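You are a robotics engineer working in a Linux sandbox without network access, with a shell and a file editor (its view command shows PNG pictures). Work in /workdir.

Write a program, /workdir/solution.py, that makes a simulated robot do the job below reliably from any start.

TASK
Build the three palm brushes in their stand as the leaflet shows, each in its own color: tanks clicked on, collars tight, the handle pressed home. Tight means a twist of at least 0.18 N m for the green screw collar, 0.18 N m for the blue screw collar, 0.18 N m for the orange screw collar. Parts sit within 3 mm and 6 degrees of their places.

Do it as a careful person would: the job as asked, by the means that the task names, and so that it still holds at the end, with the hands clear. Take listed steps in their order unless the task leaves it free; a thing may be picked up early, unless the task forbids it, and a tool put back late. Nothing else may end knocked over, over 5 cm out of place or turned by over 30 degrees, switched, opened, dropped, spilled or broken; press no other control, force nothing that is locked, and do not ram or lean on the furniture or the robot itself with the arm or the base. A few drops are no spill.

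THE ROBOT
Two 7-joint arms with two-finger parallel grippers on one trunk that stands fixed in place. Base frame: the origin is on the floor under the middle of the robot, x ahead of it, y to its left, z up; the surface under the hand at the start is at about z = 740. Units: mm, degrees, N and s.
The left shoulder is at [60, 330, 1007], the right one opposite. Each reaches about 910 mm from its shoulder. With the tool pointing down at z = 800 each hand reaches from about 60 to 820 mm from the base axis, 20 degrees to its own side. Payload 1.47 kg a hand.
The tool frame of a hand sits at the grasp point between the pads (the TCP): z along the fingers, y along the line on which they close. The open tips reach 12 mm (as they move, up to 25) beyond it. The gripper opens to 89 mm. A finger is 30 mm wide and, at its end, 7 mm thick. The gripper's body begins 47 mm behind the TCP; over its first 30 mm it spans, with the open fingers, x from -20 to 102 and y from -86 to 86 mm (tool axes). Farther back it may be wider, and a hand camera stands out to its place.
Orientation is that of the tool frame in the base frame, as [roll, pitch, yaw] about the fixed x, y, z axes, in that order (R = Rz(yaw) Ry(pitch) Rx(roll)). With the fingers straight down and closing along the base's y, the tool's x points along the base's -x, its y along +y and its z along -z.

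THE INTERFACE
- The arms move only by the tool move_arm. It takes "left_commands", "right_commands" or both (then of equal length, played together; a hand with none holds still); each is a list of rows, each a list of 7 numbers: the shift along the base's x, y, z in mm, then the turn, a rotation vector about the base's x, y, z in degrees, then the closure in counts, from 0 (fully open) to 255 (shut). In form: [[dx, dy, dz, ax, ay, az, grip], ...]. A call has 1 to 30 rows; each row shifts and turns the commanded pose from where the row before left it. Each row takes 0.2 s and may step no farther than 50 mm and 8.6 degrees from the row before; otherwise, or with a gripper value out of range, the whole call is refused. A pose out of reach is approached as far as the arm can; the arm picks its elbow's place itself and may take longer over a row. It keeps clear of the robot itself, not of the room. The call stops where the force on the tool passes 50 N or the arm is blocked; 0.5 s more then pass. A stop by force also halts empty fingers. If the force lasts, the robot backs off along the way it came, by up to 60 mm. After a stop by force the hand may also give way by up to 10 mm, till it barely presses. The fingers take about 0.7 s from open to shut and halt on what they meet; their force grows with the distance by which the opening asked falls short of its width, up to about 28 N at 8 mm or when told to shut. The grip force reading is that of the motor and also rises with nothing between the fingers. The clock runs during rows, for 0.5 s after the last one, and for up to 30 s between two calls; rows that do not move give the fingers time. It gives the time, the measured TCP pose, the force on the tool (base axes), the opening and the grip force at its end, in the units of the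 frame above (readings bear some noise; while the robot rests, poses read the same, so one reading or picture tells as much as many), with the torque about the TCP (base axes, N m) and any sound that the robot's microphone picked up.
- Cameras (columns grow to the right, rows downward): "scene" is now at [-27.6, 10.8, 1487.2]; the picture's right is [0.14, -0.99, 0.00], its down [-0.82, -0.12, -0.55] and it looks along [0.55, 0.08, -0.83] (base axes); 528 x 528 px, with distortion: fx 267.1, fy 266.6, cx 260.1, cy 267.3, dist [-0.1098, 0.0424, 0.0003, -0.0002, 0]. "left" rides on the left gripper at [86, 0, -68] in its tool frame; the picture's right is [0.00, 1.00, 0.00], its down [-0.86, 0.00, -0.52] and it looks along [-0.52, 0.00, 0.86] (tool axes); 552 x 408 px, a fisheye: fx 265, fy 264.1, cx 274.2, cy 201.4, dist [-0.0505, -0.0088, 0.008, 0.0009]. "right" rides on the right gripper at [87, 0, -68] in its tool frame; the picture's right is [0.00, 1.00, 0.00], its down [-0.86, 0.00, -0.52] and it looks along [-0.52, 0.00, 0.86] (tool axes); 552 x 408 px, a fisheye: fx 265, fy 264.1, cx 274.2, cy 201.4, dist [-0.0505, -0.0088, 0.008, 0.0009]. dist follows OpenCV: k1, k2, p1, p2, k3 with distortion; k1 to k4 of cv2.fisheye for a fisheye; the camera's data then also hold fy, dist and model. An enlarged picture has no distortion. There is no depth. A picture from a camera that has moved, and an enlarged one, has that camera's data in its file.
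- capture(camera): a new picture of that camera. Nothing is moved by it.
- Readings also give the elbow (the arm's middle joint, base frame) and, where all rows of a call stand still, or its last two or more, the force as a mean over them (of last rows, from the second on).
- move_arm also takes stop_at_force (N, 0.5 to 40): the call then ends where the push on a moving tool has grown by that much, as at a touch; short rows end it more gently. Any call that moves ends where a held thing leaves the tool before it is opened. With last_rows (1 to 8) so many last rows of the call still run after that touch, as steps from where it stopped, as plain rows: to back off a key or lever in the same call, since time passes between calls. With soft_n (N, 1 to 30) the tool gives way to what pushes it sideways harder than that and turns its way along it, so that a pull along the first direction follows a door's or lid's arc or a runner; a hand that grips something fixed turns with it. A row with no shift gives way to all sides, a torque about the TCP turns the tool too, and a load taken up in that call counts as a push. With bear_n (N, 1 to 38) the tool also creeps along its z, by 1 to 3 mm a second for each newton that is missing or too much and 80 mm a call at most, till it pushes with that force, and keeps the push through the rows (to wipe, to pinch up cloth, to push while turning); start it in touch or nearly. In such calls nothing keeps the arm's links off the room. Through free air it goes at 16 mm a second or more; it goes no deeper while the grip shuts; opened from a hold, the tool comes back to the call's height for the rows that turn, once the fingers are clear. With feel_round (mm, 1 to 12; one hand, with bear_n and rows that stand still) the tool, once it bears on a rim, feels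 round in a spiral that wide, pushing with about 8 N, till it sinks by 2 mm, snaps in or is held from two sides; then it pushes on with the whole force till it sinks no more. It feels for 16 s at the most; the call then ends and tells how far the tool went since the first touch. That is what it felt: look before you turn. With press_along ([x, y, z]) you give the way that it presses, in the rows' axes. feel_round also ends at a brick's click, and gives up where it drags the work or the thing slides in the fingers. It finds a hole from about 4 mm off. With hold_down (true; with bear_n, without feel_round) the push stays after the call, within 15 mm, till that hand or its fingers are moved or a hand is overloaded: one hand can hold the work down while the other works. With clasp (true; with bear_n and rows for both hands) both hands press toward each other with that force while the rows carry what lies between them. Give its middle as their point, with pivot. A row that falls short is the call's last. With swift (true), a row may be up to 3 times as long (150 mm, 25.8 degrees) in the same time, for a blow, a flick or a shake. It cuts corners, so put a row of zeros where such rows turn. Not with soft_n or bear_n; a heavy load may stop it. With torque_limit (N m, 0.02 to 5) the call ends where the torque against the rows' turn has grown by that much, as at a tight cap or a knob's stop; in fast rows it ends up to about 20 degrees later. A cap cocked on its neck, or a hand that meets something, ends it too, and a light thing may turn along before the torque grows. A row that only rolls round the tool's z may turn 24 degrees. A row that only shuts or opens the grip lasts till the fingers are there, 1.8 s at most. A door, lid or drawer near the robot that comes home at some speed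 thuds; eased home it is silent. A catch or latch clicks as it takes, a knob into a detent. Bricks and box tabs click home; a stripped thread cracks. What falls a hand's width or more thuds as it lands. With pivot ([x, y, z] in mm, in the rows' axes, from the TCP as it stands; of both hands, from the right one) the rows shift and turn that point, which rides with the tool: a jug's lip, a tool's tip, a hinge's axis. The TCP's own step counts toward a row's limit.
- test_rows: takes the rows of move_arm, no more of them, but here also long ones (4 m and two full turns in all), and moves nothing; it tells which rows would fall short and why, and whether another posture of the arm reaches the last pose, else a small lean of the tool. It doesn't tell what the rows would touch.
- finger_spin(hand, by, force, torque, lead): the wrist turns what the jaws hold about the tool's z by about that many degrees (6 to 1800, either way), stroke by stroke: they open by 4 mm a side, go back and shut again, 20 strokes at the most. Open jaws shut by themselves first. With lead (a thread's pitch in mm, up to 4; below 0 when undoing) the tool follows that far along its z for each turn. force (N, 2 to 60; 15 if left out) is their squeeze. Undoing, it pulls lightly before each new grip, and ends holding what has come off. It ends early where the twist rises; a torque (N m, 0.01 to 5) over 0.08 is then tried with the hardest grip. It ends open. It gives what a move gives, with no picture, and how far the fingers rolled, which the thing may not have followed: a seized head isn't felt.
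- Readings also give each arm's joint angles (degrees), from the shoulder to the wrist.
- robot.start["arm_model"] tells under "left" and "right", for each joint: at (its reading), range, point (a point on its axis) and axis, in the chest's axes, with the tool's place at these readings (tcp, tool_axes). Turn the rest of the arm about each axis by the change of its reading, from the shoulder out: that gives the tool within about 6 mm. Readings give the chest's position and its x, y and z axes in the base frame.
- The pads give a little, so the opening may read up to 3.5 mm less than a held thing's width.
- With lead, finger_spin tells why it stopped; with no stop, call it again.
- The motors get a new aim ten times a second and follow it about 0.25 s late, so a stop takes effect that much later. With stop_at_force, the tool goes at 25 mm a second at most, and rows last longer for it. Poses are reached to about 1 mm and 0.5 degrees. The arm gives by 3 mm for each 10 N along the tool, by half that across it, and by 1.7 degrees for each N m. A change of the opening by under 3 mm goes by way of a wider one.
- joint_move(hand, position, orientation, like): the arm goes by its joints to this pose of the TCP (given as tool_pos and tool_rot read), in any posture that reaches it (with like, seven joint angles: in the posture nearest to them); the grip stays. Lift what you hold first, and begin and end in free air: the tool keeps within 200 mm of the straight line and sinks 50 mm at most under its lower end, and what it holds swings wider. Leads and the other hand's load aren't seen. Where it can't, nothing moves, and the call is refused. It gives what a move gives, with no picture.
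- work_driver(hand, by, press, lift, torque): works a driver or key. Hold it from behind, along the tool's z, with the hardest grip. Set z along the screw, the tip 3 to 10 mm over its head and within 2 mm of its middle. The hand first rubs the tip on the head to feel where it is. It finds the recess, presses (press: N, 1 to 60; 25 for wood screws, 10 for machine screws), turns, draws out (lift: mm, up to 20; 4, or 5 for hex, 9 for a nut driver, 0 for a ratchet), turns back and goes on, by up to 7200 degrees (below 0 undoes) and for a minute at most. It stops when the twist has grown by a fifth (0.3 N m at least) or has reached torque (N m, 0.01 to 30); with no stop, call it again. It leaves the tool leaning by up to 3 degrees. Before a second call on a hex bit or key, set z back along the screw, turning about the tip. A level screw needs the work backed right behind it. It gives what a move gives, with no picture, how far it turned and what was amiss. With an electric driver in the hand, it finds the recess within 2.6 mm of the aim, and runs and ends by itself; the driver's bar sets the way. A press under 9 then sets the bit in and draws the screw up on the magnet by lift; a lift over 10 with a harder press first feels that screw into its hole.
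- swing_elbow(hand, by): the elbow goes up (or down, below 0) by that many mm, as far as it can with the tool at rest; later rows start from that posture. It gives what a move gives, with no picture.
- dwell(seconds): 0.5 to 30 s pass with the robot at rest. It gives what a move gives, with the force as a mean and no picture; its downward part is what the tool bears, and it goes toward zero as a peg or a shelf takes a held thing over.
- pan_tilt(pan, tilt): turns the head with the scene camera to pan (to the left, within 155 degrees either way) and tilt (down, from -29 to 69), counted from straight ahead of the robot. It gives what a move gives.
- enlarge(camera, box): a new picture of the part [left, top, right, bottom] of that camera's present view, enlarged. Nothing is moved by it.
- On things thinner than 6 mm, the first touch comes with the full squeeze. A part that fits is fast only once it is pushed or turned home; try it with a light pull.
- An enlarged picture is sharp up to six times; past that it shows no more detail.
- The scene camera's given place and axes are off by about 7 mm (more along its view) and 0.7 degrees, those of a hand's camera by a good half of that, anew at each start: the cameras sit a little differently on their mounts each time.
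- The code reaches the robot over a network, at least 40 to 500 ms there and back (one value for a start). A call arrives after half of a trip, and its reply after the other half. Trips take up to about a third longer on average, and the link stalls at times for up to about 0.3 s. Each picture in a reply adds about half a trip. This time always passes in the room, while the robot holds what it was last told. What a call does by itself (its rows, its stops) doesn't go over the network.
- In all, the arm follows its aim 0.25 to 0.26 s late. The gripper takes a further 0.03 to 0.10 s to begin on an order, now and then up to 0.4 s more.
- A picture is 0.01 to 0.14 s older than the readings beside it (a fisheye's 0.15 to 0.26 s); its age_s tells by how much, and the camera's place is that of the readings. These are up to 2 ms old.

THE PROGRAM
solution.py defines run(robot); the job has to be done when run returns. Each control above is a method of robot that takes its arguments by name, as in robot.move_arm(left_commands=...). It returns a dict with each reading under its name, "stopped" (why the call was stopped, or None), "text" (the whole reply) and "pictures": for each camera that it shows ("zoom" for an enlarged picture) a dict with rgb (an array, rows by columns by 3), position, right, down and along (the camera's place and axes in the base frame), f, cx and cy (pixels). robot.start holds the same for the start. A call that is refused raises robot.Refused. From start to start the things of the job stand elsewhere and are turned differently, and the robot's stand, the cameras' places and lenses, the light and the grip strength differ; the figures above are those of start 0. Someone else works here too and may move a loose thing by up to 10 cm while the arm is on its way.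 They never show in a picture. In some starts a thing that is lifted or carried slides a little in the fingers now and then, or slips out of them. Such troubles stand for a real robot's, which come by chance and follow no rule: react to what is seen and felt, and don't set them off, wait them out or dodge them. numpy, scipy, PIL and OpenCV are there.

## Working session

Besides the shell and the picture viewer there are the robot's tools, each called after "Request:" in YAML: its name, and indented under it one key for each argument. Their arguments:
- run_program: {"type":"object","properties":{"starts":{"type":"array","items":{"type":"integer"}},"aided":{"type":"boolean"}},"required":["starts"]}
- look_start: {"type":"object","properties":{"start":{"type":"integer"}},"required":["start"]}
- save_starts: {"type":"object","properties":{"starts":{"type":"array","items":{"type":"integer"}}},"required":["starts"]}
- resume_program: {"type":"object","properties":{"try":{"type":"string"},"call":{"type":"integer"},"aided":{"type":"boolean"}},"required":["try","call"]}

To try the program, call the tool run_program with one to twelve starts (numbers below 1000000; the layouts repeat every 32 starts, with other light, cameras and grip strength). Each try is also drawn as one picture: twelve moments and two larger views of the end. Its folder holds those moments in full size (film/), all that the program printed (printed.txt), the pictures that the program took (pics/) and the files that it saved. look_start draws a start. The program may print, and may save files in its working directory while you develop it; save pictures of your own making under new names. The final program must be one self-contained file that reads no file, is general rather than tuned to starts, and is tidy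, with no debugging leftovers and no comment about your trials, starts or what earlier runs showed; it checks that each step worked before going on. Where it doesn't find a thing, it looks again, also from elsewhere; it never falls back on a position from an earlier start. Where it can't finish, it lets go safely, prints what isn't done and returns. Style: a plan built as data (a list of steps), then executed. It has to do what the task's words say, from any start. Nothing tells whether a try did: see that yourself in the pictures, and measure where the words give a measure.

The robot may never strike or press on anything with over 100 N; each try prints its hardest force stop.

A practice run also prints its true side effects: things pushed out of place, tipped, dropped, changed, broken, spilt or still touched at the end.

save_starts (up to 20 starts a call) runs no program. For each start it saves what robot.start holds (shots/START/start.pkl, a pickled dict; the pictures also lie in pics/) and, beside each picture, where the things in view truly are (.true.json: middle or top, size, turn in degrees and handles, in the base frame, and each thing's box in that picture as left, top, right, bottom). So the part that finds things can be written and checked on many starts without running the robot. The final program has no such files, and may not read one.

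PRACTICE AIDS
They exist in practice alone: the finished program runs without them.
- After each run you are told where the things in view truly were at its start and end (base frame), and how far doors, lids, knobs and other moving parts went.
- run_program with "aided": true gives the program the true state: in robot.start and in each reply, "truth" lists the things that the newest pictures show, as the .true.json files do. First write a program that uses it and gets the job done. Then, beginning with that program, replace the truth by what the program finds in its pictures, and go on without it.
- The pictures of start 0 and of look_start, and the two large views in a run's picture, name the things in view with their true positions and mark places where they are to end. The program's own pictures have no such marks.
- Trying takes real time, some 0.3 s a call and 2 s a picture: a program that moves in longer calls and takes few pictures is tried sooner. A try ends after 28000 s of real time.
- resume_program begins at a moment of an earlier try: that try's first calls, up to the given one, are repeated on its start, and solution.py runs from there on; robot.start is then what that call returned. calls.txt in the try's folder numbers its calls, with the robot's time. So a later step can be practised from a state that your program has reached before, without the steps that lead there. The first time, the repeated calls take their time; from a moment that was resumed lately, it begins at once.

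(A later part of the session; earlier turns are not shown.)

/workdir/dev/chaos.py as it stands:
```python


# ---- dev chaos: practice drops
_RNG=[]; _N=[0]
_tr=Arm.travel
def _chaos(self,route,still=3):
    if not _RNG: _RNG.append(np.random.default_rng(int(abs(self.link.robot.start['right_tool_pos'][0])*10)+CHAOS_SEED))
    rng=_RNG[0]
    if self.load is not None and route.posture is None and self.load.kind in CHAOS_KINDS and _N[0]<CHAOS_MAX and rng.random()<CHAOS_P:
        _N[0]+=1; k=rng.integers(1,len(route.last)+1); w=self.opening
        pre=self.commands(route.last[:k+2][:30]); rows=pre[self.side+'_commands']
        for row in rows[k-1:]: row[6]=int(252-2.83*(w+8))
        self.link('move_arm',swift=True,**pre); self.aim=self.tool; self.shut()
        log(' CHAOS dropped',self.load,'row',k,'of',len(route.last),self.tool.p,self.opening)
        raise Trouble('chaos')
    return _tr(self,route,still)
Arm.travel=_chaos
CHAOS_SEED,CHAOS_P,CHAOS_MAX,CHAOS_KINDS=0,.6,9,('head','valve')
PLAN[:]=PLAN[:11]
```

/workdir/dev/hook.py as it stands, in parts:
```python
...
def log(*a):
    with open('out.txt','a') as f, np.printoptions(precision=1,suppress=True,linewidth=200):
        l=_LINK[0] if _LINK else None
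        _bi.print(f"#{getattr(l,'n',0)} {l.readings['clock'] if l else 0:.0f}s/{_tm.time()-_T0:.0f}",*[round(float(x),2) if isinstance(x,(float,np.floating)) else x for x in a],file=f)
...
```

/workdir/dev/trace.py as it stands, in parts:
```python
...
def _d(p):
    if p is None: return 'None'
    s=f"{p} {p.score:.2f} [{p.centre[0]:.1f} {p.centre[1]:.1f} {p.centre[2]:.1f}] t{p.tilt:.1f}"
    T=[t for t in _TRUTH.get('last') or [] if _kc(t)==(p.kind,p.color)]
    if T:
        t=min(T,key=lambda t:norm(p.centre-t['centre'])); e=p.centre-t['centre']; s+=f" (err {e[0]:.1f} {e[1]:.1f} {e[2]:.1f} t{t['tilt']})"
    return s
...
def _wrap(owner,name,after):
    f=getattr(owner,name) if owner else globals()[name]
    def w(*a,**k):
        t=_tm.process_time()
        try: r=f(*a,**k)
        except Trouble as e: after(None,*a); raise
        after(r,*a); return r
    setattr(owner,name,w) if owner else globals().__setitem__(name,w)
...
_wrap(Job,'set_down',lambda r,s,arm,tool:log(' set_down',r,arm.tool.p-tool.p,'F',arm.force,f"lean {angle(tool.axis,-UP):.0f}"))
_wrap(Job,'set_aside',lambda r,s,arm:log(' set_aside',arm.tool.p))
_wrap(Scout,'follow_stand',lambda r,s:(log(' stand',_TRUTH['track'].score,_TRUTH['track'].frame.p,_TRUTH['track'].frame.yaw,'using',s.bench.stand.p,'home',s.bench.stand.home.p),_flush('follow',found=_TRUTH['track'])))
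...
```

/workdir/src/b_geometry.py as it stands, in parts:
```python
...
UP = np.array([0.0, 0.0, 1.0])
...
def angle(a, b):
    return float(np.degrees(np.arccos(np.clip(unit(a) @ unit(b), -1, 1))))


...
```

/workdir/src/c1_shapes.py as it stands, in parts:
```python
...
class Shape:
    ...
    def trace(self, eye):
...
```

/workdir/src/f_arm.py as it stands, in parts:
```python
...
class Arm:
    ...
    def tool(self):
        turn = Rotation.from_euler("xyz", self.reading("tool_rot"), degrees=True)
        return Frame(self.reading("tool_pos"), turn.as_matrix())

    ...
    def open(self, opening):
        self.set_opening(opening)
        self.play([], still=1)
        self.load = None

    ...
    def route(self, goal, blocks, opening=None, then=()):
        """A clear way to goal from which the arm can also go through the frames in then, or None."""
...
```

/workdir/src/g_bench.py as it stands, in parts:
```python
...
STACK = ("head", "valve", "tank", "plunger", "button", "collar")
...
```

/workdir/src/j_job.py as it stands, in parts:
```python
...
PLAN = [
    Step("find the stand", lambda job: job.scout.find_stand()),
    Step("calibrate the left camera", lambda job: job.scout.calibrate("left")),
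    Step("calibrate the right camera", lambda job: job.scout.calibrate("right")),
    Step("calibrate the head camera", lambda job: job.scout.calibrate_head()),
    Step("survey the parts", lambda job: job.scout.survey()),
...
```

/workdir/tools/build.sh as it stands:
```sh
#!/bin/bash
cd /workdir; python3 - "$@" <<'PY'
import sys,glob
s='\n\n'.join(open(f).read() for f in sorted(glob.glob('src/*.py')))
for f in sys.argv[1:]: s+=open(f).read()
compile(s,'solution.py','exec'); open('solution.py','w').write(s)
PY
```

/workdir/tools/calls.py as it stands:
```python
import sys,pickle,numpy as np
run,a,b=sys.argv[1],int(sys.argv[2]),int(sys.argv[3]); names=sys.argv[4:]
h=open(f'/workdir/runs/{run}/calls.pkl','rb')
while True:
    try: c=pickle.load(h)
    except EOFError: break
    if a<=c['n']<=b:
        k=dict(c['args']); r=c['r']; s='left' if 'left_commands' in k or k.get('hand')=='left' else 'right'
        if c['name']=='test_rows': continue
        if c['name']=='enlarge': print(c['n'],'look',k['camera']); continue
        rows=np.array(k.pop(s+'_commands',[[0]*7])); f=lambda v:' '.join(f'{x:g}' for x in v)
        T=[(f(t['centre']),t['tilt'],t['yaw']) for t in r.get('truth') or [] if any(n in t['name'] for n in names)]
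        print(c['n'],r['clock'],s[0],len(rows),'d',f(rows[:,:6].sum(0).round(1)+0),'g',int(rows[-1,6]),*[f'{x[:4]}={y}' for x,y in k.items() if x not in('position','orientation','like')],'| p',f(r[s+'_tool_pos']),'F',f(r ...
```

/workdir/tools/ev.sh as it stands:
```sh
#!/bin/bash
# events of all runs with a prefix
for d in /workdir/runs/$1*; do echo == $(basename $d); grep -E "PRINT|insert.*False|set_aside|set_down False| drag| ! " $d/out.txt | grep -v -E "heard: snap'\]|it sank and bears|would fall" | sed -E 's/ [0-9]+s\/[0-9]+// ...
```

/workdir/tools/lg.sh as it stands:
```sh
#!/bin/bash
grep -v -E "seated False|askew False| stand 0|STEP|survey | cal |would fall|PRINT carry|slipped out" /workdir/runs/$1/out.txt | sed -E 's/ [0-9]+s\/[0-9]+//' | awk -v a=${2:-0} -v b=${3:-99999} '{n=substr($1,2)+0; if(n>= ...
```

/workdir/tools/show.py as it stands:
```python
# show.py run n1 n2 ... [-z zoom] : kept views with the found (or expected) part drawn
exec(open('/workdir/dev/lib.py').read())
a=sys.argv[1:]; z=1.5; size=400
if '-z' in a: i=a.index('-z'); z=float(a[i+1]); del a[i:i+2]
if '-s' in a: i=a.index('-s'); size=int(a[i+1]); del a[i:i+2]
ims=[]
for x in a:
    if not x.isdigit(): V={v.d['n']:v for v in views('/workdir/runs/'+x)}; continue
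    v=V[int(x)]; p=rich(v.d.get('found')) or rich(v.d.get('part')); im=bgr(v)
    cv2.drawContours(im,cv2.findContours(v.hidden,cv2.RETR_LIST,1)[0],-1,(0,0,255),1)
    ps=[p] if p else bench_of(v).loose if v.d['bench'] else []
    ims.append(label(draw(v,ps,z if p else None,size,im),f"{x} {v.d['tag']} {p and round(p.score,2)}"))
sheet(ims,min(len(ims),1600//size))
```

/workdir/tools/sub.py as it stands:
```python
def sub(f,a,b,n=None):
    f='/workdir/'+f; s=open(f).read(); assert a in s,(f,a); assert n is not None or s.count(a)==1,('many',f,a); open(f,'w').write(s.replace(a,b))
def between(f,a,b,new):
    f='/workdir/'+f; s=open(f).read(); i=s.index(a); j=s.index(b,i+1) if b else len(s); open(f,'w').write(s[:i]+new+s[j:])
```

Request:
run_program:
  starts: [33,6,41,11,12,14]
  aided: true

```text
start 33: the program ran to its end; ended at 1182 s after 718 calls; force stops 0; side effects: none; picture: runs/025_start33/film.png
truly, at the start (base frame, mm): green brush head middle [294.0, 151.0, 764.0], turned 137.0 degrees; soap valve middle [296.0, 354.0, 751.0], turned 79.0 degrees; soap plunger middle [306.0, 261.0, 760.0], turned -53.0 degrees; green push button middle [411.0, 125.0, 761.0], turned -123.0 degrees; blue brush head middle [568.0, 377.0, 770.0], turned 88.0 degrees; soap valve middle [605.0, -43.0, 763.0], turned 25.0 degrees; soap plunger middle [429.0, 230.0, 772.0], turned 164.0 degrees; blue push button middle [633.0, 44.0, 757.0], turned -116.0 degrees; orange brush head middle [333.0, 474.0, 770.0], turned -65.0 degrees; soap valve middle [636.0, 209.0, 751.0], turned 140.0 degrees; soap plunger middle [538.0, -188.0, 772.0], turned 7.0 degrees; orange push button middle [442.0, -186.0, 761.0], turned -89.0 degrees; green soap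 tank middle [659.0, 350.0, 764.0], turned -90.0 degrees; green screw collar middle [632.0, -192.0, 758.0], turned 50.0 degrees; blue soap tank middle [550.0, 294.0, 776.0], turned -39.0 degrees; blue screw collar middle [335.0, -242.0, 760.0], turned 8.0 degrees
truly, at the end (base frame, mm): green brush head middle [510.0, 182.0, 780.0], turned 72.0 degrees; soap valve middle [509.0, 9.0, 793.0], turned -28.0 degrees; soap plunger middle [508.0, 96.0, 826.0], turned -134.0 degrees; green push button middle [509.0, 182.0, 849.0], turned 68.0 degrees; blue brush head middle [508.0, 96.0, 780.0], turned -27.0 degrees; soap valve middle [508.0, 96.0, 793.0], turned -45.0 degrees; soap plunger middle [510.0, 181.0, 826.0], turned 83.0 degrees; blue push button middle [508.0, 96.0, 849.0], turned 179.0 degrees; orange brush head middle [509.0, 9.0, 780.0], turned 172.0 degrees; soap plunger middle [508.0, 10.0, 826.0], turned -51.0 degrees; orange push button middle [509.0, 9.0, 849.0], turned -137.0 degrees; green soap tank middle [510.0, 182.0, 816.0], turned 175.0 degrees; green screw collar middle [510.0, 182.0, 838.0], turned -161.0 degrees; blue soap tank middle [508.0, 96.0, 816.0], turned -139.0 degrees; blue screw collar middle [508.0, 96.0, 838.0], turned 136.0 degrees; orange soap tank middle [509.0, 9.0, 816.0], turned 178.0 degrees
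All three brushes are built and the handle is home.

start 6: the program ran to its end; ended at 977 s after 690 calls; force stops 0; side effects: none; picture: runs/025_start6/film.png
truly, at the start (base frame, mm): green brush head middle [570.0, 245.0, 770.0], turned -90.0 degrees; soap valve middle [470.0, 390.0, 763.0], turned 130.0 degrees; soap plunger middle [538.0, 89.0, 772.0], turned -141.0 degrees; green push button middle [671.0, -321.0, 761.0], turned 33.0 degrees; blue brush head middle [502.0, -33.0, 770.0], turned 135.0 degrees; soap valve middle [394.0, 275.0, 751.0], turned -103.0 degrees; soap plunger middle [617.0, -266.0, 772.0], turned 156.0 degrees; blue push button middle [534.0, -135.0, 761.0], turned -33.0 degrees; orange brush head middle [715.0, 299.0, 770.0], turned -73.0 degrees; soap valve middle [724.0, -40.0, 763.0], turned -29.0 degrees; soap plunger middle [416.0, -41.0, 772.0], turned 47.0 degrees; orange push button middle [426.0, -322.0, 761.0], turned -101.0 degrees; green soap tank middle [424.0, 168.0, 776.0], turned -70.0 degrees; green screw collar middle [723.0, 113.0, 760.0], turned -155.0 degrees; blue soap tank middle [394.0, 395.0, 770.0], turned 62.0 degrees; blue screw collar middle [757.0, -270.0, 748.0], turned 159.0 degrees
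truly, at the end (base frame, mm): green brush head middle [609.0, 130.0, 780.0], turned -161.0 degrees; soap valve middle [608.0, -40.0, 793.0], turned 42.0 degrees; soap plunger middle [608.0, 129.0, 826.0], turned 179.0 degrees; green push button middle [609.0, 129.0, 849.0], turned 138.0 degrees; blue brush head middle [609.0, 44.0, 780.0], turned 67.0 degrees; soap valve middle [610.0, 44.0, 793.0], turned 176.0 degrees; soap plunger middle [609.0, -40.0, 826.0], turned 135.0 degrees; blue push button middle [609.0, 44.0, 849.0], turned -117.0 degrees; orange brush head middle [608.0, -40.0, 780.0], turned -157.0 degrees; soap plunger middle [609.0, 44.0, 826.0], turned 10.0 degrees; orange push button middle [608.0, -41.0, 849.0], turned -127.0 degrees; green soap tank middle [609.0, 130.0, 816.0], turned -126.0 degrees; green screw collar middle [609.0, 130.0, 838.0], turned -40.0 degrees; blue soap tank middle [609.0, 44.0, 816.0], turned -82.0 degrees; blue screw collar middle [609.0, 44.0, 838.0], turned -54.0 degrees; orange soap tank middle [608.0, -40.0, 816.0], turned -169.0 degrees
All three brushes are built and the handle is home.

start 41: the program ran to its end; ended at 870 s after 645 calls; force stops 0; side effects: none; picture: runs/025_start41/film.png
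truly, at the start (base frame, mm): green brush head middle [686.0, 46.0, 767.0], turned 47.0 degrees; soap valve middle [336.0, -38.0, 751.0], turned 104.0 degrees; soap plunger middle [695.0, -200.0, 760.0], turned -100.0 degrees; green push button middle [416.0, -240.0, 761.0], turned 170.0 degrees; blue brush head middle [633.0, 246.0, 770.0], turned 11.0 degrees; soap valve middle [457.0, 9.0, 763.0], turned 178.0 degrees; soap plunger middle [339.0, 87.0, 760.0], turned 126.0 degrees; blue push button middle [346.0, -171.0, 749.0], turned 148.0 degrees; orange brush head middle [348.0, 294.0, 765.0], turned -90.0 degrees; soap valve middle [429.0, 173.0, 763.0], turned 43.0 degrees; soap plunger middle [484.0, -142.0, 772.0], turned 116.0 degrees; orange push button middle [696.0, -56.0, 749.0], turned -93.0 degrees; green soap tank middle [518.0, 316.0, 776.0], turned -59.0 degrees; green screw collar middle [624.0, -366.0, 760.0], turned 86.0 degrees; blue soap tank middle [434.0, 275.0, 776.0], turned 77.0 degrees; blue screw collar middle [382.0, -380.0, 760.0], turned -84.0 degrees
truly, at the end (base frame, mm): green brush head middle [559.0, 80.0, 780.0], turned -32.0 degrees; soap valve middle [558.0, -91.0, 793.0], turned 55.0 degrees; soap plunger middle [558.0, -91.0, 826.0], turned -148.0 degrees; green push button middle [559.0, 80.0, 849.0], turned 137.0 degrees; blue brush head middle [560.0, -5.0, 780.0], turned -58.0 degrees; soap valve middle [559.0, 80.0, 793.0], turned 116.0 degrees; soap plunger middle [559.0, 80.0, 826.0], turned 76.0 degrees; blue push button middle [560.0, -6.0, 849.0], turned 111.0 degrees; orange brush head middle [559.0, -91.0, 780.0], turned -89.0 degrees; soap valve middle [560.0, -5.0, 793.0], turned -28.0 degrees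; soap plunger middle [560.0, -5.0, 826.0], turned 77.0 degrees; orange push button middle [559.0, -91.0, 849.0], turned -155.0 degrees; green soap tank middle [559.0, 80.0, 816.0], turned -150.0 degrees; green screw collar middle [559.0, 80.0, 838.0], turned 152.0 degrees; blue soap tank middle [560.0, -5.0, 816.0], turned -7.0 degrees; blue screw collar middle [560.0, -5.0, 838.0], turned 84.0 degrees
All three brushes are built and the handle is home.

start 11: the program ran to its end; ended at 1318 s after 864 calls; force stops 0; side effects: none; picture: runs/025_start11/film.png
truly, at the start (base frame, mm): green brush head middle [566.0, 113.0, 770.0], turned -91.0 degrees; soap valve middle [321.0, 377.0, 763.0], turned -170.0 degrees; soap plunger middle [279.0, -166.0, 772.0], turned 31.0 degrees; green push button middle [253.0, -230.0, 756.0], turned -33.0 degrees; blue brush head middle [374.0, 0.0, 770.0], turned -95.0 degrees; soap valve middle [589.0, 24.0, 747.0], turned 89.0 degrees; soap plunger middle [392.0, -246.0, 772.0], turned 59.0 degrees; blue push button middle [571.0, -331.0, 761.0], turned 15.0 degrees; orange brush head middle [279.0, 190.0, 770.0], turned 93.0 degrees; soap valve middle [283.0, -15.0, 763.0], turned -68.0 degrees; soap plunger middle [581.0, -147.0, 760.0], turned -88.0 degrees; orange push button middle [566.0, -63.0, 761.0], turned 112.0 degrees; green soap tank middle [384.0, 367.0, 776.0], turned -47.0 degrees; green screw collar middle [258.0, -114.0, 758.0], turned 92.0 degrees; blue soap tank middle [494.0, 475.0, 764.0], turned -65.0 degrees; blue screw collar middle [390.0, -188.0, 760.0], turned -75.0 degrees
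truly, at the end (base frame, mm): green brush head middle [459.0, 80.0, 780.0], turned -140.0 degrees; soap valve middle [458.0, -6.0, 793.0], turned 62.0 degrees; soap plunger middle [458.0, -6.0, 826.0], turned -7.0 degrees; green push button middle [459.0, 79.0, 849.0], turned -50.0 degrees; blue brush head middle [458.0, -6.0, 780.0], turned 179.0 degrees; soap valve middle [459.0, -90.0, 793.0], turned 87.0 degrees; soap plunger middle [459.0, -90.0, 826.0], turned -6.0 degrees; blue push button middle [458.0, -7.0, 849.0], turned -8.0 degrees; orange brush head middle [459.0, -90.0, 780.0], turned -2.0 degrees; soap valve middle [460.0, 80.0, 793.0], turned -116.0 degrees; soap plunger middle [460.0, 80.0, 826.0], turned -126.0 degrees; orange push button middle [459.0, -90.0, 849.0], turned 30.0 degrees; green soap tank middle [459.0, 80.0, 816.0], turned -125.0 degrees; green screw collar middle [459.0, 80.0, 838.0], turned -162.0 degrees; blue soap tank middle [458.0, -6.0, 816.0], turned 96.0 degrees; blue screw collar middle [458.0, -6.0, 838.0], turned 42.0 degrees
All three brushes are built and the handle is home.

start 12: the program ran to its end; ended at 928 s after 646 calls; force stops 0; side effects: none; picture: runs/025_start12/film.png
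truly, at the start (base frame, mm): green brush head middle [587.0, 233.0, 770.0], turned -146.0 degrees; soap valve middle [370.0, -115.0, 763.0], turned -87.0 degrees; soap plunger middle [352.0, 224.0, 760.0], turned -39.0 degrees; green push button middle [389.0, -23.0, 761.0], turned 99.0 degrees; blue brush head middle [348.0, 132.0, 765.0], turned -120.0 degrees; soap valve middle [474.0, 28.0, 763.0], turned -150.0 degrees; soap plunger middle [686.0, -138.0, 760.0], turned -17.0 degrees; blue push button middle [635.0, -305.0, 761.0], turned 42.0 degrees; orange brush head middle [686.0, 108.0, 767.0], turned 25.0 degrees; soap valve middle [655.0, -70.0, 763.0], turned 155.0 degrees; soap plunger middle [674.0, -34.0, 772.0], turned -4.0 degrees; orange push button middle [424.0, -312.0, 761.0], turned 9.0 degrees; green soap tank middle [570.0, 342.0, 776.0], turned 140.0 degrees; green screw collar middle [625.0, -203.0, 760.0], turned -106.0 degrees; blue soap tank middle [697.0, 349.0, 770.0], turned -112.0 degrees; blue screw collar middle [354.0, -201.0, 756.0], turned 161.0 degrees
truly, at the end (base frame, mm): green brush head middle [558.0, 132.0, 780.0], turned 139.0 degrees; soap valve middle [559.0, -42.0, 793.0], turned -154.0 degrees; soap plunger middle [559.0, -42.0, 826.0], turned -110.0 degrees; green push button middle [558.0, 132.0, 849.0], turned 38.0 degrees; blue brush head middle [559.0, 45.0, 780.0], turned -179.0 degrees; soap valve middle [558.0, 132.0, 793.0], turned 170.0 degrees; soap plunger middle [559.0, 44.0, 826.0], turned -56.0 degrees; blue push button middle [559.0, 44.0, 849.0], turned 13.0 degrees; orange brush head middle [559.0, -42.0, 780.0], turned -46.0 degrees; soap valve middle [558.0, 44.0, 793.0], turned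 111.0 degrees; soap plunger middle [558.0, 132.0, 826.0], turned -52.0 degrees; orange push button middle [559.0, -42.0, 849.0], turned 15.0 degrees; green soap tank middle [558.0, 132.0, 816.0], turned 79.0 degrees; green screw collar middle [558.0, 132.0, 838.0], turned 34.0 degrees; blue soap tank middle [559.0, 45.0, 816.0], turned 158.0 degrees; blue screw collar middle [559.0, 45.0, 838.0], turned -132.0 degrees
All three brushes are built and the handle is home.

start 14: the program ran to its end; ended at 956 s after 683 calls; force stops 0; side effects: none; picture: runs/025_start14/film.png
truly, at the start (base frame, mm): green brush head middle [593.0, 142.0, 765.0], turned -70.0 degrees; soap valve middle [436.0, 318.0, 763.0], turned 107.0 degrees; soap plunger middle [373.0, 161.0, 772.0], turned 36.0 degrees; green push button middle [349.0, -244.0, 761.0], turned -157.0 degrees; blue brush head middle [493.0, 397.0, 770.0], turned -75.0 degrees; soap valve middle [280.0, -76.0, 763.0], turned 39.0 degrees; soap plunger middle [365.0, 278.0, 772.0], turned 176.0 degrees; blue push button middle [469.0, -212.0, 761.0], turned 176.0 degrees; orange brush head middle [370.0, 450.0, 765.0], turned 50.0 degrees; soap valve middle [328.0, 114.0, 763.0], turned 23.0 degrees; soap plunger middle [238.0, 72.0, 760.0], turned 31.0 degrees; orange push button middle [545.0, -274.0, 761.0], turned -60.0 degrees; green soap tank middle [615.0, 314.0, 764.0], turned -17.0 degrees; green screw collar middle [569.0, -126.0, 760.0], turned 156.0 degrees; blue soap tank middle [498.0, 284.0, 776.0], turned 67.0 degrees; blue screw collar middle [616.0, -251.0, 748.0], turned -24.0 degrees
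truly, at the end (base frame, mm): green brush head middle [458.0, 132.0, 780.0], turned -35.0 degrees; soap valve middle [458.0, -40.0, 793.0], turned 0.0 degrees; soap plunger middle [458.0, 132.0, 826.0], turned -45.0 degrees; green push button middle [458.0, 131.0, 849.0], turned 157.0 degrees; blue brush head middle [459.0, 44.0, 780.0], turned 174.0 degrees; soap valve middle [459.0, 44.0, 793.0], turned -18.0 degrees; soap plunger middle [458.0, -39.0, 826.0], turned 54.0 degrees; blue push button middle [459.0, 44.0, 849.0], turned 116.0 degrees; orange brush head middle [458.0, -40.0, 780.0], turned -102.0 degrees; soap valve middle [458.0, 132.0, 793.0], turned -47.0 degrees; soap plunger middle [459.0, 44.0, 826.0], turned -24.0 degrees; orange push button middle [458.0, -40.0, 849.0], turned -92.0 degrees; green soap tank middle [458.0, 132.0, 816.0], turned -133.0 degrees; green screw collar middle [458.0, 132.0, 838.0], turned -90.0 degrees; blue soap tank middle [459.0, 44.0, 816.0], turned -37.0 degrees; blue screw collar middle [459.0, 44.0, 838.0], turned 117.0 degrees
All three brushes are built and the handle is home.
```

```bash
cd /workdir && cp -r src tmp/src_bak3; cat tmp/mk1.txt; tools/ev.sh 025 14 130; grep -h "STEP" runs/025_start6/out.txt | tail -1
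```

```text
All three brushes are built and the handle is home.
41 [558.   65.2   0. ] clock 807 picks 22 jm 8 cpu 40
All three brushes are built and the handle is home.
45 [608.   29.3   0. ] clock 866 picks 24 jm 11 cpu 60
== 025_start11
#197  insert  False [0.  0.2 3.9] F [ 0.2 -0.2  1.6] lean 15
#517  set_aside [ 293.  -229.7  847.5]
#864 PRINT All three brushes are built and the handle is home.
== 025_start12
#646 PRINT All three brushes are built and the handle is home.
== 025_start14
#632    ! ['stopped in row 1 (right hand): the held thing left the tool; the commanded pose is now the measured one']
#632 PRINT carry the wood handle: the right hand did not arrive: stopped in row 1 (right hand): the held thing left the tool; the 
#632 PRINT put in the handle: the wood handle slipped out
#683 PRINT All three brushes are built and the handle is home.
== 025_start33
#297  insert  False [ 1.2  0.4 16.7] F [-0.8 -0.3  0.5] lean 1
#325  insert  False [-0.1 -1.  16.3] F [ 0.  -0.6  0.9] lean 15
#337 PRINT put in the plunger of the blue brush: the white plunger does not sit right
#718 PRINT All three brushes are built and the handle is home.
== 025_start41
#196  insert  False [ 0.8 -1.3  3.8] F [-0.8 -0.4  0. ] lean 1
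#645 PRINT All three brushes are built and the handle is home.
== 025_start6
#134  insert  False [ 0.3 -0.5  9.4] F [-1.   0.5 -0.2] lean 1
#299  insert  False [ 0.2 -0.5 16.3] F [-0.1 -0.1  0.3] lean 1
#355  insert  False [ 0.6  0.9 16.1] F [-1.   0.4  1. ] lean 15
#447  insert  False [ 0.5 -0.2  5. ] F [ 0.2 -0.1 -0.2] lean 4
#690 PRINT All three brushes are built and the handle is home.
#682 968s/1220 STEP check the handle cpu 102
```

View /workdir/runs/025_start6/film.png

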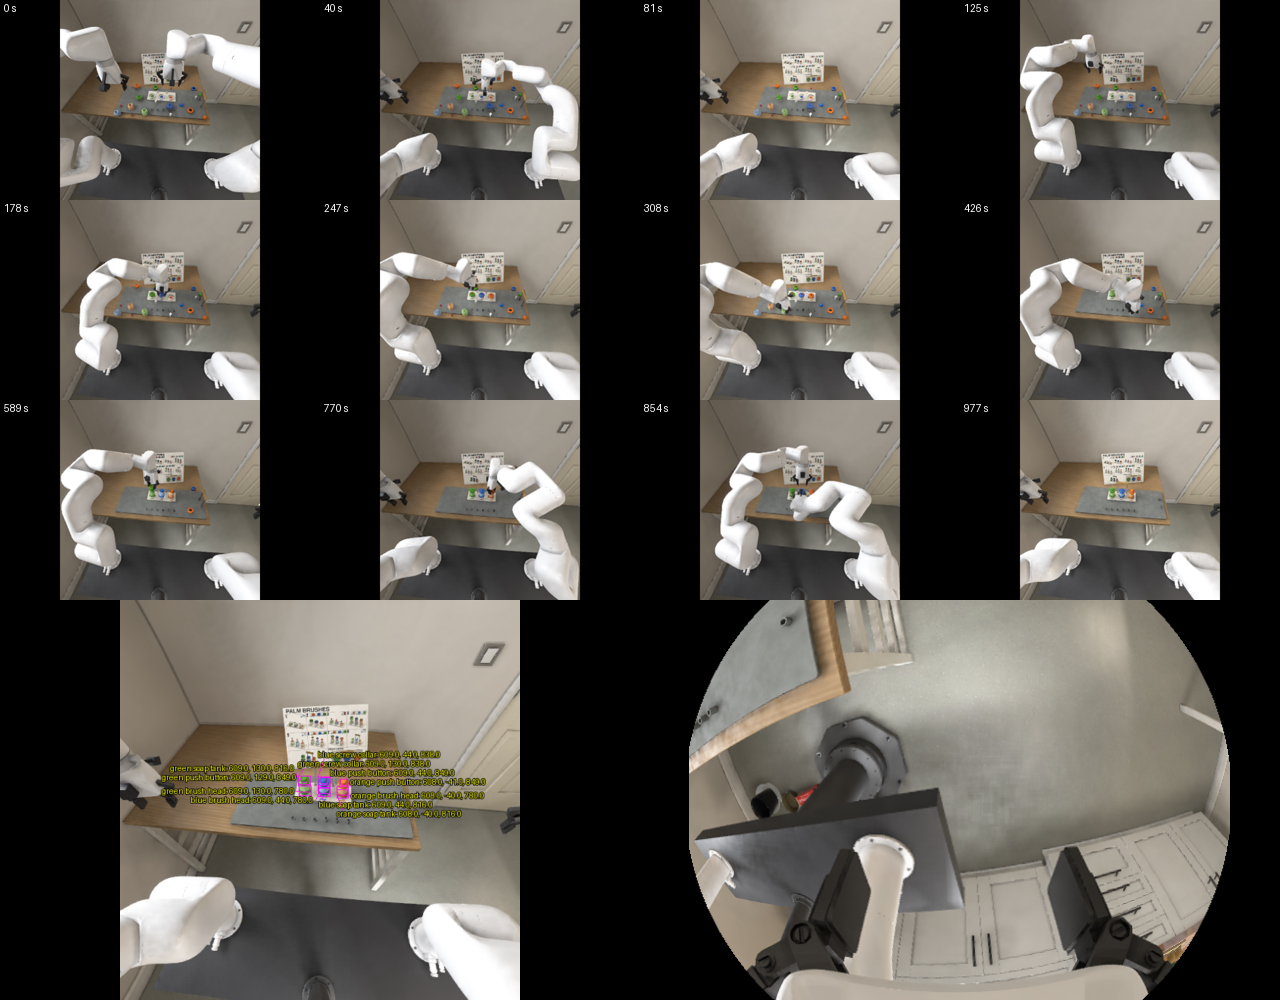

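```bash
cd /workdir && grep -v "seated False" runs/025_start14/out.txt | sed -E 's/ [0-9]+s\/[0-9]+//' | awk '{n=substr($1,2)+0; if(n>=620)print}' | cut -c1-150; python3 tools/calls.py 025_start14 629 633 | cut -c1-150; tools/lg.sh 025_start33 315 365 150; grep -h -B3 "left the tool" runs/02[0-5]*/out.txt | grep -E "grip|left the" | grep -B1 "left the" | sed -E 's/\/[0-9]+//' | cut -c1-80 | head -30
```

```text
#623  examine right wood handle 0.72 [419.4 -305.1 816.9] t0.8 moved 0.19 0.92
#630  grip right lean 1 skew 0 cost 14 w 0.2 f 21.8
#632    ! ['stopped in row 1 (right hand): the held thing left the tool; the commanded pose is now the measured one']
#632 PRINT carry the wood handle: the right hand did not arrive: stopped in row 1 (right hand): the held thing left the tool; the commanded pose is no
#632 PRINT put in the handle: the wood handle slipped out
#639  stand 0.82 [458.2  44.7 752. ] 0.01 using [457.9  44.7   0. ] home [457.9  44.7   0. ]
#648 STEP put in the handle cpu 78
#654  survey wood handle 0.70 [419.9 -302.5 816.9] t2.6
#657  examine right wood handle 0.74 [419.8 -302.5 817.0] t2.8 moved 0.17 0.86
#662  grip right lean 3 skew 0 cost 15 w 15.8 f 27.9
#665  held wood handle 0.63 [510.1 43.7 869.3] t0.6 slid [ 0.4 -0.3  0.3] [ 0.5 -0.   0. ]
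#672    ! ['heard: snap']
#672  insert  True [ 0.6 -0.3 -0.4] F [-1.4 -1.5  7.2] lean 1
#675  seated True wood handle 0.81 [511.6 44.3 827.0] t0.2 off [ 0.7 -0.4  0. ] free -0.02 0.22
#675 STEP check the handle cpu 82
#678  stand 0.76 [458.1  44.2 752. ] -0.04 using [457.9  44.7   0. ] home [457.9  44.7   0. ]
#681  seated True wood handle 0.61 [511.0 44.6 827.1] t0.2 off [-0.6  0.3  0.1] free 0.52 0.14
#683 PRINT All three brushes are built and the handle is home.
629 892.4 r 1 d 0 0 0 0 0 0 g 255 | p 420.6 -304.7 882.5 F 0.1 -0.3 -0.1 T 0.04 w 16.2 
630 893.7 r 3 d 0 0 28 0 0 0 g 255 | p 420.8 -304.9 909.6 F 0.5 0.5 -0.5 T -0.02 w 0.2 
632 894.6 r 19 d 90.5 349.6 24.1 1 -0.9 90.1 g 255 swif=True | p 420.2 -305 912.2 F 0.2 0.3 0 T -0.01 w 0.2 stopped in row 1 (right hand): the held th
633 895.9 r 3 d 0 0 0 0 0 0 g 255 | p 420.1 -304.6 909.4 F -0.8 0.1 1.2 T -0.02 w 0.2 
#317  grip left lean 15 skew 15 cost 32 w 17.9 f 26.7
#320  held white plunger 0.68 [512.6 95.8 882.3] t0.2 (err -0.4 0.8 0.3 t1) slid [ 0.2 -0.   0.1] [-0.1  0.   0. ]
#325  insert  False [-0.1 -1.  16.3] F [ 0.  -0.6  0.9] lean 15
#327  held white plunger 0.71 [508.9 93.7 881.8] t0.3 (err -0.1 -0.3 -0.2 t1) slid [0.  0.3 0. ] [-0.1 -0.1  0. ]
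#330  held white plunger 0.71 [508.6 94.7 883.5] t0.3 (err -0.4 -0.3 -0.5 t1) slid [ 0.1 -0.   0.1] [ 0.   0.1 -0. ]
#334  insert feel True [0.3 1.2 1.1] F [-0.9 -0.1 -0.5] lean 15
#337 PRINT put in the plunger of the blue brush: the white plunger does not sit right
#345  seated True white plunger 0.86 [508.5 96.0 826.0] t0.4 (err -0.5 0.0 0.0 t0) off [-0.9  0.7  0. ] free 1.78 0.42
#350  examine right white plunger 0.90 [538.3 -187.6 772.0] t0.0 (err 0.3 0.4 0.0 t0) moved 0.23 0.02
#356  grip right lean 0 skew 0 cost 28 w 17.9 f 27.8
#359  held white plunger 0.64 [509.3 11.8 885.6] t0.7 (err 0.3 -0.2 0.6 t1) slid [-0.   0.1 -0. ] [-0.7  0.  -0. ]
#363  insert  True [-0.1 -0.2  0.7] F [0.1 0.4 1.3] lean 1
#111 154s  grip left lean 0 skew 0 cost 16 w 52.6 f 0.0
#113 155s    ! ['stopped in row 3 (left hand): the held thing left the tool; the
#113 155s PRINT carry the blue head: the left hand did not arrive: stopped in ro
#168 262s  grip left lean 1 skew 90 cost 225 w 13.5 f 23.1
#170 264s    ! ['heard: thud', 'stopped in row 5 (left hand): the held thing lef
#170 264s PRINT carry the red valve: the left hand did not arrive: stopped in ro
#183 232s    ! ['stopped in row 1 (right hand): the held thing left the tool; th
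#630 894s  grip right lean 1 skew 0 cost 14 w 0.2 f 21.8
#632 895s    ! ['stopped in row 1 (right hand): the held thing left the tool; th
#632 895s PRINT carry the wood handle: the right hand did not arrive: stopped in
```

```bash
cd /workdir && python3 - <<'E'
exec(open('tools/sub.py').read())
between('dev/chaos.py',"CHAOS_SEED,CHAOS_P",None,"""CHAOS_SEED,CHAOS_P,CHAOS_MAX,CHAOS_KINDS=1,.33,9,STACK
PLAN[:]=PLAN[:26]
""")
sub('dev/chaos.py',"k=rng.integers(1,len(route.last)+1);","k=rng.integers(1,min(len(route.last),7 if rng.random()<.7 else 99)+1);")
sub('dev/trace.py',"_wrap(Job,'set_aside'","_wrap(Job,'drag',lambda r,s,p,g:log(' drag',_d(p),g.way,g.arm.side,f'lean {angle(g.tool.axis,-UP):.0f}'))\n_wrap(Job,'set_aside'")
E
tools/build.sh dev/hook.py dev/trace.py dev/chaos.py; grep -E "#337 .*seated" runs/025_start33/out.txt; python3 tools/show.py 025_start33 337 -s 400
```

```text
#337 538s/522  seated False white plunger 0.44 [505.5 97.9 826.0] t0.3 (err -3.5 1.9 0.0 t0) off [-3.9  2.6  0. ] free 4.68 0.2
```

Request:
run_program:
  starts: [65,66,68,70,71,73]
  aided: true

```text
start 65: the program ran to its end; ended at 871 s after 665 calls; force stops 0; side effects: none; picture: runs/026_start65/film.png
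truly, at the start (base frame, mm): green brush head middle [294.0, 151.0, 764.0], turned 137.0 degrees; soap valve middle [296.0, 354.0, 751.0], turned 79.0 degrees; soap plunger middle [306.0, 261.0, 760.0], turned -53.0 degrees; green push button middle [411.0, 125.0, 761.0], turned -123.0 degrees; blue brush head middle [568.0, 377.0, 770.0], turned 88.0 degrees; soap valve middle [605.0, -43.0, 763.0], turned 25.0 degrees; soap plunger middle [429.0, 230.0, 772.0], turned 164.0 degrees; blue push button middle [633.0, 44.0, 757.0], turned -116.0 degrees; orange brush head middle [333.0, 474.0, 770.0], turned -65.0 degrees; soap valve middle [636.0, 209.0, 751.0], turned 140.0 degrees; soap plunger middle [538.0, -188.0, 772.0], turned 7.0 degrees; orange push button middle [442.0, -186.0, 761.0], turned -89.0 degrees; green soap tank middle [659.0, 350.0, 764.0], turned -90.0 degrees; green screw collar middle [632.0, -193.0, 758.0], turned 50.0 degrees; blue soap tank middle [550.0, 294.0, 776.0], turned -40.0 degrees; blue screw collar middle [335.0, -242.0, 760.0], turned 8.0 degrees
truly, at the end (base frame, mm): green brush head middle [509.0, 180.0, 780.0], turned 108.0 degrees; soap valve middle [509.0, 8.0, 793.0], turned 33.0 degrees; soap plunger middle [507.0, 94.0, 826.0], turned -64.0 degrees; green push button middle [509.0, 180.0, 849.0], turned -83.0 degrees; blue brush head middle [508.0, 94.0, 780.0], turned 48.0 degrees; soap valve middle [508.0, 94.0, 793.0], turned 25.0 degrees; soap plunger middle [509.0, 180.0, 826.0], turned 161.0 degrees; blue push button middle [507.0, 94.0, 849.0], turned -106.0 degrees; orange brush head middle [509.0, 8.0, 780.0], turned -126.0 degrees; soap valve middle [509.0, 179.0, 793.0], turned 137.0 degrees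; soap plunger middle [509.0, 8.0, 826.0], turned 11.0 degrees; orange push button middle [509.0, 8.0, 849.0], turned -75.0 degrees; green soap tank middle [509.0, 180.0, 816.0], turned -106.0 degrees; green screw collar middle [509.0, 180.0, 843.0], turned 106.0 degrees; blue soap tank middle [508.0, 94.0, 816.0], turned -71.0 degrees; blue screw collar middle [508.0, 94.0, 843.0], turned 38.0 degrees
All three brushes are built and the handle is home.

start 66: the program ran to its end; ended at 1406 s after 1074 calls; force stops 0; side effects: none; picture: runs/026_start66/film.png
truly, at the start (base frame, mm): green brush head middle [687.0, 363.0, 766.0], turned -76.0 degrees; soap valve middle [390.0, 142.0, 763.0], turned -15.0 degrees; soap plunger middle [461.0, 296.0, 772.0], turned 173.0 degrees; green push button middle [481.0, -297.0, 761.0], turned 12.0 degrees; blue brush head middle [449.0, 369.0, 770.0], turned -139.0 degrees; soap valve middle [536.0, -155.0, 763.0], turned -95.0 degrees; soap plunger middle [421.0, -352.0, 772.0], turned -177.0 degrees; blue push button middle [386.0, -51.0, 761.0], turned -11.0 degrees; orange brush head middle [470.0, 221.0, 770.0], turned 49.0 degrees; soap valve middle [385.0, 72.0, 763.0], turned -166.0 degrees; soap plunger middle [562.0, -187.0, 772.0], turned -94.0 degrees; orange push button middle [611.0, -244.0, 761.0], turned 14.0 degrees; green soap tank middle [576.0, 304.0, 776.0], turned -144.0 degrees; green screw collar middle [680.0, 14.0, 759.0], turned 81.0 degrees; blue soap tank middle [569.0, 378.0, 776.0], turned 109.0 degrees; blue screw collar middle [684.0, -185.0, 757.0], turned 161.0 degrees
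truly, at the end (base frame, mm): green brush head middle [558.0, 82.0, 780.0], turned -105.0 degrees; soap valve middle [559.0, -7.0, 793.0], turned -177.0 degrees; soap plunger middle [559.0, 82.0, 826.0], turned 140.0 degrees; green push button middle [558.0, 82.0, 849.0], turned 88.0 degrees; blue brush head middle [559.0, -6.0, 780.0], turned -168.0 degrees; soap valve middle [559.0, -90.0, 793.0], turned 173.0 degrees; blue push button middle [560.0, -6.0, 849.0], turned 19.0 degrees; orange brush head middle [559.0, -90.0, 780.0], turned 18.0 degrees; soap valve middle [558.0, 82.0, 793.0], turned -161.0 degrees; soap plunger middle [559.0, -7.0, 826.0], turned -79.0 degrees; orange push button middle [559.0, -91.0, 849.0], turned 2.0 degrees; green soap tank middle [558.0, 82.0, 816.0], turned -71.0 degrees; green screw collar middle [558.0, 82.0, 843.0], turned 80.0 degrees; blue soap tank middle [559.0, -6.0, 816.0], turned 80.0 degrees; blue screw collar middle [559.0, -6.0, 843.0], turned 53.0 degrees; orange soap tank middle [559.0, -90.0, 816.0], turned -46.0 degrees
All three brushes are built and the handle is home.

start 68: the program ran to its end; ended at 1557 s after 969 calls; force stops 0; side effects: none; picture: runs/026_start68/film.png
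truly, at the start (base frame, mm): green brush head middle [416.0, 291.0, 770.0], turned 38.0 degrees; soap valve middle [445.0, -115.0, 763.0], turned 53.0 degrees; soap plunger middle [472.0, -51.0, 772.0], turned -24.0 degrees; green push button middle [683.0, -19.0, 757.0], turned -114.0 degrees; blue brush head middle [666.0, 158.0, 770.0], turned 84.0 degrees; soap valve middle [340.0, 445.0, 751.0], turned 54.0 degrees; soap plunger middle [443.0, -4.0, 772.0], turned -136.0 degrees; blue push button middle [481.0, -185.0, 761.0], turned 123.0 degrees; orange brush head middle [708.0, 354.0, 758.0], turned -107.0 degrees; soap valve middle [603.0, 277.0, 763.0], turned -19.0 degrees; soap plunger middle [355.0, 215.0, 760.0], turned -2.0 degrees; orange push button middle [671.0, -204.0, 761.0], turned 17.0 degrees; green soap tank middle [483.0, 455.0, 776.0], turned 96.0 degrees; green screw collar middle [589.0, -80.0, 760.0], turned -90.0 degrees; blue soap tank middle [415.0, 206.0, 776.0], turned -88.0 degrees; blue screw collar middle [382.0, 47.0, 760.0], turned -70.0 degrees
truly, at the end (base frame, mm): green brush head middle [558.0, 181.0, 780.0], turned 39.0 degrees; soap valve middle [558.0, 95.0, 793.0], turned 68.0 degrees; soap plunger middle [559.0, 8.0, 826.0], turned -11.0 degrees; green push button middle [561.0, 301.0, 761.0], turned 98.0 degrees; blue brush head middle [557.0, 95.0, 780.0], turned 68.0 degrees; soap valve middle [559.0, 8.0, 793.0], turned 5.0 degrees; soap plunger middle [557.0, 95.0, 826.0], turned -114.0 degrees; blue push button middle [557.0, 95.0, 849.0], turned 125.0 degrees; orange brush head middle [559.0, 8.0, 780.0], turned -138.0 degrees; soap valve middle [558.0, 181.0, 793.0], turned -30.0 degrees; soap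 plunger middle [558.0, 182.0, 826.0], turned -4.0 degrees; orange push button middle [558.0, 8.0, 849.0], turned 32.0 degrees; green soap tank middle [558.0, 181.0, 816.0], turned 67.0 degrees; green screw collar middle [589.0, -80.0, 760.0], turned -90.0 degrees; blue soap tank middle [557.0, 95.0, 816.0], turned -103.0 degrees; blue screw collar middle [557.0, 95.0, 843.0], turned -70.0 degrees
Not done: put in the button of the green brush; put in the collar of the green b

start 70: the program ran to its end; ended at 6060 s after 3140 calls; force stops 0; side effects: brush plunger orange on the floor; picture: runs/026_start70/film.png
truly, at the start (base frame, mm): green brush head middle [570.0, 245.0, 770.0], turned -90.0 degrees; soap valve middle [470.0, 390.0, 763.0], turned 130.0 degrees; soap plunger middle [538.0, 89.0, 772.0], turned -141.0 degrees; green push button middle [671.0, -321.0, 761.0], turned 33.0 degrees; blue brush head middle [502.0, -33.0, 770.0], turned 135.0 degrees; soap valve middle [394.0, 275.0, 751.0], turned -103.0 degrees; soap plunger middle [617.0, -266.0, 772.0], turned 156.0 degrees; blue push button middle [534.0, -135.0, 761.0], turned -33.0 degrees; orange brush head middle [715.0, 299.0, 770.0], turned -73.0 degrees; soap valve middle [724.0, -40.0, 763.0], turned -29.0 degrees; soap plunger middle [416.0, -41.0, 772.0], turned 47.0 degrees; orange push button middle [426.0, -322.0, 761.0], turned -101.0 degrees; green soap tank middle [424.0, 168.0, 776.0], turned -70.0 degrees; green screw collar middle [723.0, 113.0, 760.0], turned -155.0 degrees; blue soap tank middle [394.0, 395.0, 770.0], turned 62.0 degrees; blue screw collar middle [757.0, -270.0, 748.0], turned 159.0 degrees
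truly, at the end (base frame, mm): green brush head middle [609.0, 131.0, 780.0], turned -104.0 degrees; soap valve middle [609.0, 44.0, 793.0], turned 88.0 degrees; soap plunger middle [609.0, 131.0, 826.0], turned -125.0 degrees; green push button middle [609.0, 131.0, 849.0], turned -86.0 degrees; blue brush head middle [608.0, 44.0, 780.0], turned 136.0 degrees; soap valve middle [610.0, -42.0, 793.0], turned -77.0 degrees; soap plunger middle [608.0, 44.0, 826.0], turned -124.0 degrees; blue push button middle [590.0, 2.0, 771.0], turned -22.0 degrees; orange brush head middle [610.0, -42.0, 780.0], turned -100.0 degrees; soap valve middle [609.0, 131.0, 793.0], turned -13.0 degrees; soap plunger middle [406.0, -142.0, 9.0], turned 4.0 degrees; orange push button middle [426.0, -322.0, 761.0], turned -101.0 degrees; green soap tank middle [609.0, 131.0, 816.0], turned -69.0 degrees; green screw collar middle [609.0, 131.0, 843.0], turned -150.0 degrees; blue soap tank middle [608.0, 44.0, 816.0], turned -109.0 degrees; blue screw collar middle [757.0, -270.0, 748.0], turned 159.0 degrees
Not done: put in the plunger of the orange brush; put in the button of the blue

start 71: the program ran to its end; ended at 2250 s after 1649 calls; force stops 0; side effects: brush plunger orange on the floor; picture: runs/026_start71/film.png
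truly, at the start (base frame, mm): green brush head middle [513.0, 391.0, 767.0], turned 179.0 degrees; soap valve middle [363.0, -64.0, 763.0], turned -179.0 degrees; soap plunger middle [421.0, -322.0, 772.0], turned -20.0 degrees; green push button middle [373.0, -263.0, 761.0], turned 30.0 degrees; blue brush head middle [447.0, 200.0, 770.0], turned -55.0 degrees; soap valve middle [386.0, 13.0, 763.0], turned -17.0 degrees; soap plunger middle [238.0, 58.0, 760.0], turned -159.0 degrees; blue push button middle [251.0, -209.0, 755.0], turned -155.0 degrees; orange brush head middle [344.0, 192.0, 770.0], turned 44.0 degrees; soap valve middle [280.0, -48.0, 763.0], turned -62.0 degrees; soap plunger middle [406.0, -397.0, 760.0], turned 99.0 degrees; orange push button middle [563.0, 18.0, 761.0], turned 6.0 degrees; green soap tank middle [481.0, 298.0, 776.0], turned 28.0 degrees; green screw collar middle [564.0, -105.0, 760.0], turned 3.0 degrees; blue soap tank middle [346.0, 285.0, 776.0], turned -63.0 degrees; blue screw collar middle [525.0, -301.0, 760.0], turned 130.0 degrees
truly, at the end (base frame, mm): green brush head middle [459.0, 81.0, 780.0], turned 134.0 degrees; soap valve middle [459.0, -5.0, 793.0], turned -179.0 degrees; soap plunger middle [459.0, -5.0, 826.0], turned 10.0 degrees; green push button middle [471.0, 205.0, 761.0], turned -120.0 degrees; blue brush head middle [459.0, -5.0, 780.0], turned -85.0 degrees; soap valve middle [459.0, 80.0, 793.0], turned 2.0 degrees; soap plunger middle [459.0, 80.0, 826.0], turned -132.0 degrees; blue push button middle [251.0, -209.0, 755.0], turned -155.0 degrees; orange brush head middle [458.0, -91.0, 780.0], turned 29.0 degrees; soap valve middle [458.0, -92.0, 793.0], turned -59.0 degrees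; soap plunger middle [309.0, -643.0, 9.0], turned 136.0 degrees; orange push button middle [563.0, 18.0, 761.0], turned 6.0 degrees; green soap tank middle [459.0, 81.0, 816.0], turned 13.0 degrees; green screw collar middle [564.0, -105.0, 760.0], turned 3.0 degrees; blue soap tank middle [459.0, -5.0, 816.0], turned -93.0 degrees; blue screw collar middle [525.0, -301.0, 760.0], turned 130.0 degrees
Not done: put in the plunger of the orange brush; put in the button of the green

start 73: the program ran to its end; ended at 1347 s after 927 calls; force stops 0; side effects: none; picture: runs/026_start73/film.png
truly, at the start (base frame, mm): green brush head middle [686.0, 46.0, 767.0], turned 47.0 degrees; soap valve middle [336.0, -38.0, 751.0], turned 104.0 degrees; soap plunger middle [695.0, -200.0, 760.0], turned -100.0 degrees; green push button middle [416.0, -240.0, 761.0], turned 170.0 degrees; blue brush head middle [633.0, 246.0, 770.0], turned 11.0 degrees; soap valve middle [457.0, 9.0, 763.0], turned 178.0 degrees; soap plunger middle [339.0, 87.0, 760.0], turned 126.0 degrees; blue push button middle [346.0, -171.0, 749.0], turned 148.0 degrees; orange brush head middle [348.0, 294.0, 765.0], turned -90.0 degrees; soap valve middle [429.0, 173.0, 763.0], turned 43.0 degrees; soap plunger middle [484.0, -142.0, 772.0], turned 116.0 degrees; orange push button middle [696.0, -56.0, 749.0], turned -93.0 degrees; green soap tank middle [518.0, 316.0, 776.0], turned -59.0 degrees; green screw collar middle [624.0, -366.0, 760.0], turned 86.0 degrees; blue soap tank middle [434.0, 275.0, 776.0], turned 77.0 degrees; blue screw collar middle [382.0, -380.0, 760.0], turned -84.0 degrees
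truly, at the end (base frame, mm): green brush head middle [559.0, 80.0, 780.0], turned 35.0 degrees; soap valve middle [559.0, -4.0, 793.0], turned 86.0 degrees; soap plunger middle [558.0, -91.0, 826.0], turned -85.0 degrees; green push button middle [559.0, 80.0, 849.0], turned -161.0 degrees; blue brush head middle [559.0, -4.0, 780.0], turned -9.0 degrees; soap valve middle [557.0, -90.0, 793.0], turned 34.0 degrees; soap plunger middle [559.0, 79.0, 826.0], turned 137.0 degrees; blue push button middle [558.0, -4.0, 849.0], turned 162.0 degrees; orange brush head middle [558.0, -91.0, 780.0], turned -135.0 degrees; soap valve middle [559.0, 79.0, 793.0], turned 34.0 degrees; soap plunger middle [558.0, -4.0, 826.0], turned 139.0 degrees; orange push button middle [557.0, -91.0, 849.0], turned -76.0 degrees; green soap tank middle [559.0, 80.0, 816.0], turned -89.0 degrees; green screw collar middle [559.0, 80.0, 843.0], turned 41.0 degrees; blue soap tank middle [559.0, -4.0, 816.0], turned -178.0 degrees; blue screw collar middle [559.0, -4.0, 843.0], turned -9.0 degrees
All three brushes are built and the handle is home.
```

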